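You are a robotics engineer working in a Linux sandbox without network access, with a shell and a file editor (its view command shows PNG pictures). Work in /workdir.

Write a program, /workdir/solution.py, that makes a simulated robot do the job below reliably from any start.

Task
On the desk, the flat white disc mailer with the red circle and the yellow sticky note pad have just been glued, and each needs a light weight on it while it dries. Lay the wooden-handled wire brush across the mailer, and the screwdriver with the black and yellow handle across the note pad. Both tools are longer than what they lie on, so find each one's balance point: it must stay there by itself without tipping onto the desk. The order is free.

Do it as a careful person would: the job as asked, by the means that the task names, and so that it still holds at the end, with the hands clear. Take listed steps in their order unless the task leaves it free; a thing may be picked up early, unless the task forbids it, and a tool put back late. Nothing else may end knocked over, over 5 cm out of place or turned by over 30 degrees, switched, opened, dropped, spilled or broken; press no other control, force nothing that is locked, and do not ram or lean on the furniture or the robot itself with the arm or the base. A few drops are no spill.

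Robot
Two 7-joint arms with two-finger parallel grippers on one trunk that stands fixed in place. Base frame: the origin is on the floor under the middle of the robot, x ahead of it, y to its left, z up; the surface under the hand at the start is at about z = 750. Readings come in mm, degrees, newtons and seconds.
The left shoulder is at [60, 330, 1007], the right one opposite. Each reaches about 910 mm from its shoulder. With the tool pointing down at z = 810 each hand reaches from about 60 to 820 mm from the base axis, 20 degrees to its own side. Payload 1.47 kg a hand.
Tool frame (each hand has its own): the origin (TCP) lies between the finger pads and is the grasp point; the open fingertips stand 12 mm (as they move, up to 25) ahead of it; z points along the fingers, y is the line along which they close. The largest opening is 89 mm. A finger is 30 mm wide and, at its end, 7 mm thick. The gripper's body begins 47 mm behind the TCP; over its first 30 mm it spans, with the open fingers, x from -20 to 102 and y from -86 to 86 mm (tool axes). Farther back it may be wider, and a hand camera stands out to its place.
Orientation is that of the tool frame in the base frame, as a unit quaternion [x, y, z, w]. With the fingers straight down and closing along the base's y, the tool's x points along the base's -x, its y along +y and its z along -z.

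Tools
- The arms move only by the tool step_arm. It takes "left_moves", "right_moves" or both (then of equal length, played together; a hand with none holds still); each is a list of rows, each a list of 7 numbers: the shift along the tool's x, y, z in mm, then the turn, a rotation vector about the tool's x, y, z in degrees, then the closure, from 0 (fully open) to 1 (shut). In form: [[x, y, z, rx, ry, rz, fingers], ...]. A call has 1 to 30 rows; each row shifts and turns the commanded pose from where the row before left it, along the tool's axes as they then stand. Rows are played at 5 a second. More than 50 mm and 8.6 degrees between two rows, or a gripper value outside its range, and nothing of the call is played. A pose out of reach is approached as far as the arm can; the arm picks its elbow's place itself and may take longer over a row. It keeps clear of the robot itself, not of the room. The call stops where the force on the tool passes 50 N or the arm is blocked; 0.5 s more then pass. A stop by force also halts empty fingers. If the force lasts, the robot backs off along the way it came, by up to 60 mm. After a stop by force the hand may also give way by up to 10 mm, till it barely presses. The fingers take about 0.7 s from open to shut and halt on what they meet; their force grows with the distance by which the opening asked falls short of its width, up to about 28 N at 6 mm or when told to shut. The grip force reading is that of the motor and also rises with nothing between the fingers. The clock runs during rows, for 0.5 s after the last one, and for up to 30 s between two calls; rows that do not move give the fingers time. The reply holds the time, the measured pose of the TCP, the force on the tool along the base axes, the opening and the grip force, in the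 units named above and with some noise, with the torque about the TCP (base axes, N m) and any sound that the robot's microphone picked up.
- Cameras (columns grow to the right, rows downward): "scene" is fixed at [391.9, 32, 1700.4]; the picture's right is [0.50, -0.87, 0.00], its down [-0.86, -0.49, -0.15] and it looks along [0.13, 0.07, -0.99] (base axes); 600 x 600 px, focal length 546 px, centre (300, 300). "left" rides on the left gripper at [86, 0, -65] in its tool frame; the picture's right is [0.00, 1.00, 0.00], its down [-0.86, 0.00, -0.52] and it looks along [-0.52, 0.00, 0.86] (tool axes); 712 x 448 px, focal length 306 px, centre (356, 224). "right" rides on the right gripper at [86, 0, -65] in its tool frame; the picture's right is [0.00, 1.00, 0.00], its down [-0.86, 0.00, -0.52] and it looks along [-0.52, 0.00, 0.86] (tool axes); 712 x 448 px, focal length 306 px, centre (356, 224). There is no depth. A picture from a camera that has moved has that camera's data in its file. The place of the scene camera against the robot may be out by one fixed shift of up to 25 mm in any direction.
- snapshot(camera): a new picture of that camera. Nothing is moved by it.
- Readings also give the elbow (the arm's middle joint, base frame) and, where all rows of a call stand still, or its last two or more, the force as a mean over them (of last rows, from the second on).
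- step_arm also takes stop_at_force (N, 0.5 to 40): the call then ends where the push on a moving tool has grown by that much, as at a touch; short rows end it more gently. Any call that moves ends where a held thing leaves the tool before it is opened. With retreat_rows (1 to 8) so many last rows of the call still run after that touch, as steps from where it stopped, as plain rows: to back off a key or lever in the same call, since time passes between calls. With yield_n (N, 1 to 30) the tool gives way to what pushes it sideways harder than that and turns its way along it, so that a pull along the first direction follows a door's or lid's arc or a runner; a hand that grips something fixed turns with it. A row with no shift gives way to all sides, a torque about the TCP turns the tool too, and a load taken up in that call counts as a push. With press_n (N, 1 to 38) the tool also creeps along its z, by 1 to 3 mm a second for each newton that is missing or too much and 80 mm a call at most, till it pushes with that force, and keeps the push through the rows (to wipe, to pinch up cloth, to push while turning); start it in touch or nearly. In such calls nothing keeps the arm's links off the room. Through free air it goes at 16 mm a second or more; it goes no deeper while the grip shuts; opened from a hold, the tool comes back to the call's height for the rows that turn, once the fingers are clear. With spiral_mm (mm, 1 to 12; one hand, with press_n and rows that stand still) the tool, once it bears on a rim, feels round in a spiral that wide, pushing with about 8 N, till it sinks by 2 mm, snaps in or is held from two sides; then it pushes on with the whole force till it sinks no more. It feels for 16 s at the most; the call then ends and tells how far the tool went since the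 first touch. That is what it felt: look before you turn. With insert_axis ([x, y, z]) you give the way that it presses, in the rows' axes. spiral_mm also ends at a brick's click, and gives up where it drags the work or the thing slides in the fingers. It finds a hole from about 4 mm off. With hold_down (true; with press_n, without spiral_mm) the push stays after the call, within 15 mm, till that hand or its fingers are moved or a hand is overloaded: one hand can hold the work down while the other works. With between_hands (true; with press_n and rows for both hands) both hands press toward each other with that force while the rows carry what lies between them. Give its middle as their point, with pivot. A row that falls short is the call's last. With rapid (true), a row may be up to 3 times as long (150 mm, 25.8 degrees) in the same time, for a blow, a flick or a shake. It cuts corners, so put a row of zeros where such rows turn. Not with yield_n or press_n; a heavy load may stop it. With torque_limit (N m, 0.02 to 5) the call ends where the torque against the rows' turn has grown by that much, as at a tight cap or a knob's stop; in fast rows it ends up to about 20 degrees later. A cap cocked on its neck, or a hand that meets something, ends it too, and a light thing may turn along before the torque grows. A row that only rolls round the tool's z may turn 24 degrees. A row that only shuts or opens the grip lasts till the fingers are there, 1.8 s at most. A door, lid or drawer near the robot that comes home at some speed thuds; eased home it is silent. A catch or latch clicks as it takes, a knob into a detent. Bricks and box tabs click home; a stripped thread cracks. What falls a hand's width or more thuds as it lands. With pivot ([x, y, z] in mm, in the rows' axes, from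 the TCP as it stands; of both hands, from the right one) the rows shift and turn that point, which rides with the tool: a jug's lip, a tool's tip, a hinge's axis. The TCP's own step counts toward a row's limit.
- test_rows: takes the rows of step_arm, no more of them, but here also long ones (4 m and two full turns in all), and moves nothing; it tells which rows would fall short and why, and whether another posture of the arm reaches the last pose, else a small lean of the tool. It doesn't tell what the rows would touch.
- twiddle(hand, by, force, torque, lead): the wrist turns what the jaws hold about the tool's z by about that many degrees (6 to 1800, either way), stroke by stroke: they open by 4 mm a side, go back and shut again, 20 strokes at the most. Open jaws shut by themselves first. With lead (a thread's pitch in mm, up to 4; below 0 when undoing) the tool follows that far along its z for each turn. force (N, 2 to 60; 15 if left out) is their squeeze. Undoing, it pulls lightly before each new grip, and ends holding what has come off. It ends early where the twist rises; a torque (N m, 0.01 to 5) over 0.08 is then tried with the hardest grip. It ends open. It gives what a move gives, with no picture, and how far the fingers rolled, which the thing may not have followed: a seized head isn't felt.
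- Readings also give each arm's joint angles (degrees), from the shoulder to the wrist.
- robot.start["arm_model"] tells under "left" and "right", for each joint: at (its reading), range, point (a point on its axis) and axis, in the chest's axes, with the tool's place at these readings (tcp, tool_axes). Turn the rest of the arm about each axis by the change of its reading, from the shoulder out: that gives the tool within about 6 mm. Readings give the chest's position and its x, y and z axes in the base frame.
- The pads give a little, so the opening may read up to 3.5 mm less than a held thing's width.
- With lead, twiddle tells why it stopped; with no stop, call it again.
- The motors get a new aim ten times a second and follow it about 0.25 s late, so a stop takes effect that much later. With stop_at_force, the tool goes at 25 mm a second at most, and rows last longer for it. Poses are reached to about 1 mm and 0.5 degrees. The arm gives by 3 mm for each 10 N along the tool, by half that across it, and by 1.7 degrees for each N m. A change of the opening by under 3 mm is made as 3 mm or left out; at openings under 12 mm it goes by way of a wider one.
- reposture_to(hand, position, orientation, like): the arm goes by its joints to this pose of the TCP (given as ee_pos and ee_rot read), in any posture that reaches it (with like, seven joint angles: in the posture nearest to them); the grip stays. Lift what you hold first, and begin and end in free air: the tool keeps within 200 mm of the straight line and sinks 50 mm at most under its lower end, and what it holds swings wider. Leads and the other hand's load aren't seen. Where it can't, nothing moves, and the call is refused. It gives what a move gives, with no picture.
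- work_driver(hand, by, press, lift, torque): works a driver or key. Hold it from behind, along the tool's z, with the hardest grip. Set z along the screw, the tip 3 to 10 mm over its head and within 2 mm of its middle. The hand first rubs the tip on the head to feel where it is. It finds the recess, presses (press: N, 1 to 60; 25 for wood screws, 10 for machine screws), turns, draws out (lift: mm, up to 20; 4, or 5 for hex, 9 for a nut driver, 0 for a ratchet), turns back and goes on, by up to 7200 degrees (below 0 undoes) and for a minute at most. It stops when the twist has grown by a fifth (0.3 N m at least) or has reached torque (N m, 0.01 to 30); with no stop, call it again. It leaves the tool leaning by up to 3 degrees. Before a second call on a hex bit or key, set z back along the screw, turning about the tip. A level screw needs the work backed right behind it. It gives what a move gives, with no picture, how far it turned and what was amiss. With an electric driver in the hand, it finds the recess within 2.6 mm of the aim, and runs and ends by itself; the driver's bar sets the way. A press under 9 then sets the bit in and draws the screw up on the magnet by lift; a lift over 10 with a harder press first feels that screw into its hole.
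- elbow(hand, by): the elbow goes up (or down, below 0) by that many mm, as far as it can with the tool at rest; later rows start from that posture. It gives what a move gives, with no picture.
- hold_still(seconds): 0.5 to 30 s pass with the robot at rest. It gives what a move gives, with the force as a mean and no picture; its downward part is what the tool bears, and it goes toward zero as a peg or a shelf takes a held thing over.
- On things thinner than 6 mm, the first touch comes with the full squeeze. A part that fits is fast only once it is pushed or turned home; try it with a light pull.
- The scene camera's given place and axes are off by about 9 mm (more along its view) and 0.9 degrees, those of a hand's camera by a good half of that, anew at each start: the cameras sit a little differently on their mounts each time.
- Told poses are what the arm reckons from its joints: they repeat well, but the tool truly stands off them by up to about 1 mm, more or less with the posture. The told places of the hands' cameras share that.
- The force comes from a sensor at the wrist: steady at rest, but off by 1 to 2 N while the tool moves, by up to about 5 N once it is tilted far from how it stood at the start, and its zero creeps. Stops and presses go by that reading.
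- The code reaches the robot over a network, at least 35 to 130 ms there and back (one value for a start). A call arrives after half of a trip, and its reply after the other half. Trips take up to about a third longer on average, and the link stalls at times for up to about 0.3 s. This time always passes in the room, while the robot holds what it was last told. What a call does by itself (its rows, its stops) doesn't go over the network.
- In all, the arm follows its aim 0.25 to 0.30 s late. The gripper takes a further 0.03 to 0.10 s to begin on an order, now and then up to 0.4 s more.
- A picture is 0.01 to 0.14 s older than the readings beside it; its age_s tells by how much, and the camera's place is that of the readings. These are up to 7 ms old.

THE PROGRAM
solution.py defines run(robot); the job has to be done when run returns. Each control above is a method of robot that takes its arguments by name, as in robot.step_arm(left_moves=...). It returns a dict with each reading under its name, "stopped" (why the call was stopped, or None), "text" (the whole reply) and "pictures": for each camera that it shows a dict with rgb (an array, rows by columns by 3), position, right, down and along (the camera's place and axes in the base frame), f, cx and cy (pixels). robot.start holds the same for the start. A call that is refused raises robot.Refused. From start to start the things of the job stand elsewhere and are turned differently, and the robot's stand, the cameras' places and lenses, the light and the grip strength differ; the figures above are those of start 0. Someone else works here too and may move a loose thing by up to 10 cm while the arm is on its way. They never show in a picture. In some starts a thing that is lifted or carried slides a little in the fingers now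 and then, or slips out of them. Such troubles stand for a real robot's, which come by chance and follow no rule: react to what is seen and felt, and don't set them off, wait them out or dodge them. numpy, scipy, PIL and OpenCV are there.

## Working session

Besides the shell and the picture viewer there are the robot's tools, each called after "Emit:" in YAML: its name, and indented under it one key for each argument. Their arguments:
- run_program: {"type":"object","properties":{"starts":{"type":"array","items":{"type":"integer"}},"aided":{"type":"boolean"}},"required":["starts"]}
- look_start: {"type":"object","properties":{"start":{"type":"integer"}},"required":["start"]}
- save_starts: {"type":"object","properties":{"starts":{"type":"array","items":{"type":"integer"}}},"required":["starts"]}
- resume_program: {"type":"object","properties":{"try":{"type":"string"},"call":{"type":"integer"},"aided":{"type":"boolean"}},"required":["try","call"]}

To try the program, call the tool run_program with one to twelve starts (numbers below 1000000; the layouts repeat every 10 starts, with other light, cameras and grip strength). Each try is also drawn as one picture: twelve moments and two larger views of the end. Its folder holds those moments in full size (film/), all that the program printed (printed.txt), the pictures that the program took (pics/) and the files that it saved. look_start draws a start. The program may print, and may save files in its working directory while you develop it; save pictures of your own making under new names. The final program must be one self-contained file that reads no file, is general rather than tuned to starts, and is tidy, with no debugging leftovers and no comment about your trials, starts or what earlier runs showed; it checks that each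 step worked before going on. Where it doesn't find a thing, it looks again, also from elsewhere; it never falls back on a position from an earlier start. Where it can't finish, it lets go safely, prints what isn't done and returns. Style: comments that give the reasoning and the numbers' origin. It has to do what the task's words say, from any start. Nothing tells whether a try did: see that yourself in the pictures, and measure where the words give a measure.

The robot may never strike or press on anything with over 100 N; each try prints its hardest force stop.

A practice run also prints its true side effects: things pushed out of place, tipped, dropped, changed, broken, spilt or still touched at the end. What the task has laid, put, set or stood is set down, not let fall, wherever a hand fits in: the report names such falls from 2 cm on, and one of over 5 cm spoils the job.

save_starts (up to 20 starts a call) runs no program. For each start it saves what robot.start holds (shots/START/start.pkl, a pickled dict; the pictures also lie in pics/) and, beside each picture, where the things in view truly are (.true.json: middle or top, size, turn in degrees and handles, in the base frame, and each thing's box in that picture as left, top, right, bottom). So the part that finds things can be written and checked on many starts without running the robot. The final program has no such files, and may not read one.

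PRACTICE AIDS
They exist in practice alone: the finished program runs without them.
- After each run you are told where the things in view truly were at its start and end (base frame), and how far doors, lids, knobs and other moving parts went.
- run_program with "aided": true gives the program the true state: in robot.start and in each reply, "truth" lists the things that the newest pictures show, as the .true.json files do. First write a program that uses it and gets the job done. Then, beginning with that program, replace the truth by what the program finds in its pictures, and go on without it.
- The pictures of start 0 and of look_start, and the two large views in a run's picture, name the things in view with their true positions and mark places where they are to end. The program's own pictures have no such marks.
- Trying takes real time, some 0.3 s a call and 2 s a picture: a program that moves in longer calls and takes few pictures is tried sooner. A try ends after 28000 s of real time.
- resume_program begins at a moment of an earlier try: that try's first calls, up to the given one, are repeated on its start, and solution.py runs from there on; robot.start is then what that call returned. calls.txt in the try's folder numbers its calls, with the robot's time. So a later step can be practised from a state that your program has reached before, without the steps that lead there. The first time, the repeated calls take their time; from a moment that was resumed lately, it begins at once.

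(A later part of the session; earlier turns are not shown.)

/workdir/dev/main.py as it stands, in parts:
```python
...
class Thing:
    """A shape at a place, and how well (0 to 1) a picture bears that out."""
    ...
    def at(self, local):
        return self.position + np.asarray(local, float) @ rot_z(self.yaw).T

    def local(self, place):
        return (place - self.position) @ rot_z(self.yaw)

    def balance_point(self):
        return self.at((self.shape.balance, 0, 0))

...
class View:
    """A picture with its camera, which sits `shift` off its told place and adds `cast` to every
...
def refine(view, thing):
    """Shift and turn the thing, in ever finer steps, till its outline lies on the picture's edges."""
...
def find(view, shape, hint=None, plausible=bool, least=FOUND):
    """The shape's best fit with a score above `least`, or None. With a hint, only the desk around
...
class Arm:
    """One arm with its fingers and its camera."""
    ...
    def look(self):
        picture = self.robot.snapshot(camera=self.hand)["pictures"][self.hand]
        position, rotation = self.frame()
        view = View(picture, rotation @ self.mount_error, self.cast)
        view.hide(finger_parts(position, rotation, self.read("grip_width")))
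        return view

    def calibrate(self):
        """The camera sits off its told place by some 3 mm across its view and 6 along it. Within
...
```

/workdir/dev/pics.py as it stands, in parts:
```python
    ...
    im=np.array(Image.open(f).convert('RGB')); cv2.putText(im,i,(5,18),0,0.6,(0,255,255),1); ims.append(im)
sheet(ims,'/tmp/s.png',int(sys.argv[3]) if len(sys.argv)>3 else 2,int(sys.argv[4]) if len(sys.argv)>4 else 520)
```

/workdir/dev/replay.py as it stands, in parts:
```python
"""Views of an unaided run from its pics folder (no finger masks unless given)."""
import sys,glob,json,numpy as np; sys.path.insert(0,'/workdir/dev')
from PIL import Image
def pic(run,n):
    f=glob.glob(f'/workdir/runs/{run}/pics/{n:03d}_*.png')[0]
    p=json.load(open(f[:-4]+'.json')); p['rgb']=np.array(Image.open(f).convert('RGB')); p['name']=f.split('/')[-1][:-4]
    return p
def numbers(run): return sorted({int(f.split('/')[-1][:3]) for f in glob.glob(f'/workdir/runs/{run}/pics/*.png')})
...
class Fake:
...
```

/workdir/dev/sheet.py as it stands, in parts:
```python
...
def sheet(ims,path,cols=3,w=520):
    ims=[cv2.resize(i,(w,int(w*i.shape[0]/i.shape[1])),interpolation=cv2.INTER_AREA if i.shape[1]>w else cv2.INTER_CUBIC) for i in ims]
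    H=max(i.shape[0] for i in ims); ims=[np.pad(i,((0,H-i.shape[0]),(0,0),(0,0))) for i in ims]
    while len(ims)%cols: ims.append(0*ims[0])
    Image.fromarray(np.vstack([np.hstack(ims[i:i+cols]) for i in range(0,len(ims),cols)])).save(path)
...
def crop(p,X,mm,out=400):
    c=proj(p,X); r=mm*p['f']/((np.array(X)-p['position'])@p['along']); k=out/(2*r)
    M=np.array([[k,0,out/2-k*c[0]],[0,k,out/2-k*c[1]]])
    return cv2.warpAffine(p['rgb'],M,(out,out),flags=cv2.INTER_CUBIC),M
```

Emit:
run_program:
  starts: [930218,33872,59264]

```text
start 930218: the program ran to its end; ended at 205 s after 124 calls; force stops 0; side effects: none; picture: runs/035_start930218/film.png
truly, at the start (base frame, mm): flat screwdriver middle [405.0, -58.0, 765.0], turned -82.0 degrees; sticky note pad middle [387.0, -350.0, 753.0], turned 23.0 degrees; wire brush middle [616.0, 156.0, 770.0], turned 0.0 degrees; disc mailer middle [588.0, -15.0, 756.0], turned -158.0 degrees; audio mixer computer bass knob middle [583.0, -294.0, 794.0], turned to 135.0 degrees (shut 0.0, open 270.0); audio mixer computer treble knob middle [609.0, -294.0, 797.0], turned to 135.0 degrees (shut 0.0, open 270.0); mixer computer plug middle [684.0, -294.0, 832.0], turned -90.0 degrees; mixer output plug middle [684.0, -337.0, 832.0], turned -90.0 degrees; audio mixer computer pan knob middle [558.0, -294.0, 791.0], turned to 135.0 degrees (shut 0.0, open 270.0); audio mixer computer gain knob middle [634.0, -294.0, 800.0], turned to 135.0 degrees (shut 0.0, open 270.0); audio mixer phantom key middle [632.0, -337.0, 796.0], slid to -0.0 (shut 0.0, open 3.0); audio mixer deck bass knob middle [583.0, -256.0, 794.0], turned to 135.0 degrees (shut 0.0, open 270.0); audio mixer deck treble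 knob middle [609.0, -256.0, 797.0], turned to 135.0 degrees (shut 0.0, open 270.0); mixer deck plug middle [684.0, -256.0, 832.0], turned -90.0 degrees; audio mixer computer level knob middle [533.0, -294.0, 788.0], turned to 135.0 degrees (shut 0.0, open 270.0); audio mixer main fader middle [559.0, -372.0, 792.0], slid to 30.0 (shut 0.0, open 60.0)
truly, at the end (base frame, mm): flat screwdriver middle [369.0, -352.0, 771.0], turned -143.0 degrees; sticky note pad middle [387.0, -350.0, 753.0], turned 23.0 degrees; wire brush middle [555.0, -14.0, 782.0], turned 0.0 degrees; disc mailer middle [588.0, -15.0, 756.0], turned -158.0 degrees; audio mixer main fader middle [559.0, -372.0, 792.0], slid to 30.0 (shut 0.0, open 60.0); audio mixer computer level knob middle [533.0, -294.0, 788.0], turned to 135.0 degrees (shut 0.0, open 270.0); audio mixer computer pan knob middle [558.0, -294.0, 791.0], turned to 135.0 degrees (shut 0.0, open 270.0); audio mixer deck level knob middle [533.0, -256.0, 788.0], turned to 0.0 degrees (shut 0.0, open 270.0); audio mixer computer bass knob middle [583.0, -294.0, 794.0], turned to 135.0 degrees (shut 0.0, open 270.0); audio mixer deck pan knob middle [558.0, -256.0, 791.0], turned to 135.0 degrees (shut 0.0, open 270.0)
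truly, parts that move: audio mixer computer bass knob turns from 0 (shut) to 270 (open) degrees: 135 at the start, 135 to 135 on the way, 135 at the end; audio mixer computer treble knob turns from 0 (shut) to 270 (open) degrees: 135 at the start, 135 to 135 on the way, 135 at the end; audio mixer computer pan knob turns from 0 (shut) to 270 (open) degrees: 135 at the start, 135 to 135 on the way, 135 at the end; audio mixer computer gain knob turns from 0 (shut) to 270 (open) degrees: 135 at the start, 135 to 135 on the way, 135 at the end; audio mixer phantom key slides from 0 (shut) to 3 (open) mm: -0 at the start, -0 to -0 on the way, -0 at the end; audio mixer deck bass knob turns from 0 (shut) to 270 (open) degrees: 135 at the start, 135 to 135 on the way, 135 at the end; audio mixer deck treble knob turns from 0 (shut) to 270 (open) degrees: 135 at the start, 135 to 135 on the way, 135 at the end; audio mixer computer level knob turns from 0 (shut) to 270 (open) degrees: 135 at the start, 135 to 135 on the way, 135 at the end
Setback: the wire brush slid in the fingers.
Done: the screwdriver across the note pad.
Done: the wire brush across the disc mailer.

start 33872: the program ran to its end; ended at 187 s after 114 calls; force stops 0; side effects: none; picture: runs/035_start33872/film.png
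truly, at the start (base frame, mm): flat screwdriver middle [483.0, 131.0, 765.0], turned -173.0 degrees; sticky note pad middle [469.0, -189.0, 753.0], turned -74.0 degrees; wire brush middle [803.0, 134.0, 770.0], turned -9.0 degrees; disc mailer middle [689.0, -41.0, 756.0], turned 108.0 degrees; audio mixer mic level knob middle [583.0, -180.0, 788.0], turned to 0.0 degrees (shut 0.0, open 270.0); audio mixer guest level knob middle [583.0, -218.0, 788.0], turned to 0.0 degrees (shut 0.0, open 270.0); audio mixer mic pan knob middle [608.0, -180.0, 791.0], turned to 135.0 degrees (shut 0.0, open 270.0); audio mixer guest pan knob middle [608.0, -218.0, 791.0], turned to 135.0 degrees (shut 0.0, open 270.0); audio mixer deck level knob middle [583.0, -256.0, 788.0], turned to 0.0 degrees (shut 0.0, open 270.0); audio mixer mic bass knob middle [633.0, -180.0, 794.0], turned to 135.0 degrees (shut 0.0, open 270.0); audio mixer deck pan knob middle [608.0, -256.0, 791.0], turned to 135.0 degrees (shut 0.0, open 270.0); audio mixer guest bass knob middle [633.0, -218.0, 794.0], turned to 135.0 degrees (shut 0.0, open 270.0); audio mixer computer level knob middle [583.0, -294.0, 788.0], turned to 135.0 degrees (shut 0.0, open 270.0); audio mixer mic treble knob middle [659.0, -180.0, 797.0], turned to 135.0 degrees (shut 0.0, open 270.0); audio mixer deck bass knob middle [633.0, -256.0, 794.0], turned to 135.0 degrees (shut 0.0, open 270.0); audio mixer computer pan knob middle [608.0, -294.0, 791.0], turned to 135.0 degrees (shut 0.0, open 270.0)
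truly, at the end (base frame, mm): flat screwdriver middle [472.0, -167.0, 763.0], turned 121.0 degrees; sticky note pad middle [469.0, -189.0, 753.0], turned -74.0 degrees; wire brush middle [659.0, -36.0, 782.0], turned -10.0 degrees; disc mailer middle [689.0, -41.0, 756.0], turned 108.0 degrees; audio mixer main fader middle [609.0, -372.0, 792.0], slid to 30.0 (shut 0.0, open 60.0); audio mixer computer level knob middle [583.0, -294.0, 788.0], turned to 135.0 degrees (shut 0.0, open 270.0)
truly, parts that move: audio mixer mic level knob turns from 0 (shut) to 270 (open) degrees: 0 at the start, 0 to 0 on the way, 0 at the end; audio mixer guest level knob turns from 0 (shut) to 270 (open) degrees: 0 at the start, 0 to 0 on the way, 0 at the end; audio mixer mic pan knob turns from 0 (shut) to 270 (open) degrees: 135 at the start, 135 to 135 on the way, 135 at the end; audio mixer guest pan knob turns from 0 (shut) to 270 (open) degrees: 135 at the start, 135 to 135 on the way, 135 at the end; audio mixer deck level knob turns from 0 (shut) to 270 (open) degrees: 0 at the start, 0 to 0 on the way, 0 at the end; audio mixer mic bass knob turns from 0 (shut) to 270 (open) degrees: 135 at the start, 135 to 135 on the way, 135 at the end; audio mixer deck pan knob turns from 0 (shut) to 270 (open) degrees: 135 at the start, 135 to 135 on the way, 135 at the end; audio mixer guest bass knob turns from 0 (shut) to 270 (open) degrees: 135 at the start, 135 to 135 on the way, 135 at the end
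Done: the screwdriver across the note pad.
Done: the wire brush across the disc mailer.

start 59264: the program ran to its end; ended at 179 s after 122 calls; force stops 0; side effects: none; picture: runs/035_start59264/film.png
truly, at the start (base frame, mm): flat screwdriver middle [442.0, 39.0, 765.0], turned -110.0 degrees; sticky note pad middle [488.0, -270.0, 753.0], turned 95.0 degrees; wire brush middle [775.0, 186.0, 770.0], turned 7.0 degrees; disc mailer middle [586.0, 41.0, 756.0], turned 177.0 degrees; audio mixer main fader middle [609.0, -322.0, 792.0], slid to 30.0 (shut 0.0, open 60.0); audio mixer computer level knob middle [583.0, -244.0, 788.0], turned to 135.0 degrees (shut 0.0, open 270.0); audio mixer computer pan knob middle [608.0, -244.0, 791.0], turned to 135.0 degrees (shut 0.0, open 270.0); audio mixer computer bass knob middle [633.0, -244.0, 794.0], turned to 135.0 degrees (shut 0.0, open 270.0); audio mixer deck level knob middle [583.0, -206.0, 788.0], turned to 0.0 degrees (shut 0.0, open 270.0); audio mixer deck pan knob middle [608.0, -206.0, 791.0], turned to 135.0 degrees (shut 0.0, open 270.0); audio mixer computer treble knob middle [659.0, -244.0, 797.0], turned to 135.0 degrees (shut 0.0, open 270.0); audio mixer deck bass knob middle [633.0, -206.0, 794.0], turned to 135.0 degrees (shut 0.0, open 270.0); audio mixer phones knob middle [679.0, -322.0, 799.0], turned to 0.0 degrees (shut 0.0, open 270.0); audio mixer phantom key middle [682.0, -287.0, 796.0], slid to -0.0 (shut 0.0, open 3.0); audio mixer deck treble knob middle [659.0, -206.0, 797.0], turned to 135.0 degrees (shut 0.0, open 270.0); audio mixer guest level knob middle [583.0, -168.0, 788.0], turned to 0.0 degrees (shut 0.0, open 270.0)
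truly, at the end (base frame, mm): flat screwdriver middle [480.0, -288.0, 771.0], turned -68.0 degrees; sticky note pad middle [488.0, -270.0, 753.0], turned 95.0 degrees; wire brush middle [551.0, 34.0, 782.0], turned 10.0 degrees; disc mailer middle [586.0, 41.0, 756.0], turned 177.0 degrees
truly, parts that move: audio mixer main fader slides from 0 (shut) to 60 (open) mm: 30 at the start, 30 to 30 on the way, 30 at the end; audio mixer computer level knob turns from 0 (shut) to 270 (open) degrees: 135 at the start, 135 to 135 on the way, 135 at the end; audio mixer computer pan knob turns from 0 (shut) to 270 (open) degrees: 135 at the start, 135 to 135 on the way, 135 at the end; audio mixer computer bass knob turns from 0 (shut) to 270 (open) degrees: 135 at the start, 135 to 135 on the way, 135 at the end; audio mixer deck level knob turns from 0 (shut) to 270 (open) degrees: 0 at the start, 0 to 0 on the way, 0 at the end; audio mixer deck pan knob turns from 0 (shut) to 270 (open) degrees: 135 at the start, 135 to 135 on the way, 135 at the end; audio mixer computer treble knob turns from 0 (shut) to 270 (open) degrees: 135 at the start, 135 to 135 on the way, 135 at the end; audio mixer deck bass knob turns from 0 (shut) to 270 (open) degrees: 135 at the start, 135 to 135 on the way, 135 at the end
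Done: the screwdriver across the note pad.
Done: the wire brush across the disc mailer.
```

```bash
cd /workdir && python3 - <<'E'
import sys; sys.path.insert(0,'/workdir/dev')
from replay import *; from sheet import *
R='035_start33872'; N=numbers(R); names=[pic(R,n)['name'] for n in N]; print(' '.join(names))
k=[i for i,a in enumerate(names) if 'scene' in a and N[i]>20][0]
ims=[]
for n in (16,N[k-2],N[k-1],N[k],N[k+1],N[-2]):
    p=pic(R,n); q={a:np.array(b) for a,b in p.items() if a!='name'}
    im,_=crop(q,[483,131,765] if n==16 else [472,-167,770],130,280); cv2.putText(im,p['name'],(5,18),0,0.6,(0,255,255),2); ims.append(im)
sheet(ims,'/tmp/s.png',6,280)
E
```

```text
000_scene 003_left 007_right 008_scene 012_right 016_scene 020_left 023_left 027_left 029_left 033_left 036_left 041_left 043_left 045_left 048_left 050_left 053_left 055_left 058_left 060_left 062_left 064_left 067_left 069_left 073_left 079_left 083_scene 087_left 090_left 092_left 095_left 098_left 102_left 105_left 107_left 109_left 111_left 113_left 116_left 119_left 121_left 123_left 125_left 129_left 134_left 138_scene
```

View /tmp/s.png

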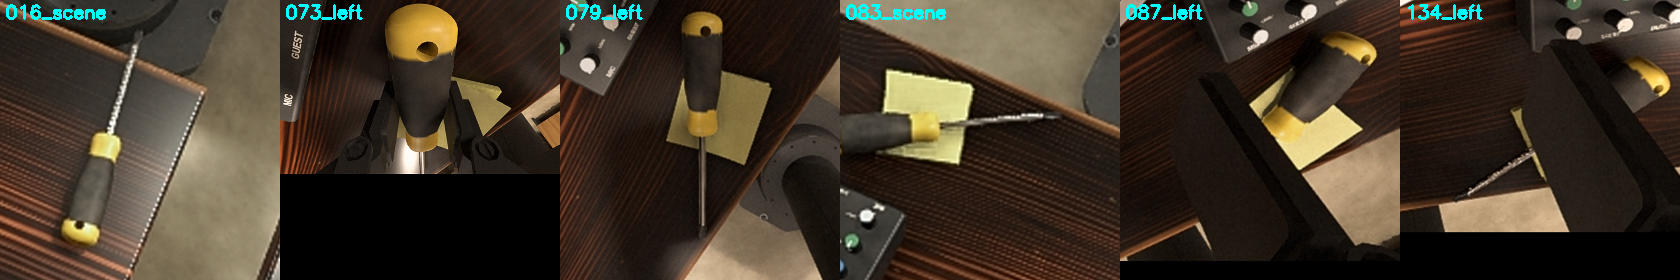

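```bash
cd /workdir && python3 - <<'E'
import sys; sys.path.insert(0,'/workdir/dev')
from replay import *; from t_cal import NOM; import main as m
from itertools import product
for R in ('031_start33872','035_start33872'):
    N=numbers(R); names=[pic(R,n)['name'] for n in N]
    k=[i for i,a in enumerate(names) if 'scene' in a and N[i]>20][0]
    a=m.Arm(Fake(pic(R,3),NOM,'left'),'left'); a.calibrate()
    def view(n,w=88.7):
        b=m.Arm(Fake(pic(R,n),NOM,'left',w),'left'); b.mount_error,b.cast=a.mount_error,a.cast; return b.look()
    top=view(N[k-1]); sc=m.View(pic(R,N[k]))
    # scene camera shift from the pad's true place
    pad=m.Thing(m.PAD,np.array([469.,-189,750]),-74); s0=m.find(m.View(pic(R,16)),m.PAD,pad); sc=m.View(pic(R,N[k]),pad.position-s0.position)
    t=m.find(top,m.SCREWDRIVER,m.Thing(m.SCREWDRIVER,np.array([472.,-168,756]),121)); u=m.refine(sc,t); side=m.refine(view(N[k+1]),t)
    print(R,'hand',t.position.round(1),round(t.yaw,1),'| scene - hand',(u.position-t.position).round(1)[:2],round(u.yaw-t.yaw,1),'| butt, slanted view - hand',(side.at((-95,0,0))-t.at((-95,0,0))).round(1)[:2],'| balance on pad',pad.local(t.balance_point()).round(1)[:2])
    if R.startswith('035'):
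        h=m.Thing(m.SCREWDRIVER,np.array([483.,131,750]),-173)
        for n in (27,33): q=m.find(view(n),m.SCREWDRIVER,h); print('  before the grip, picture',n,q.position.round(),round(q.yaw))
E
```

```text
031_start33872 hand [ 471.7 -172.6  756. ] 121.9 | scene - hand [5.3 1.2] -4.7 | butt, slanted view - hand [-1.4 -2.3] | balance on pad [-3.5 10.5]
035_start33872 hand [ 471.1 -168.7  756. ] 121.7 | scene - hand [5.5 1.3] -4.3 | butt, slanted view - hand [-1.6 -2.1] | balance on pad [-7.4 10.8]
  before the grip, picture 27 [484. 131. 750.] -174
  before the grip, picture 33 [516.  72. 750.] -176
```

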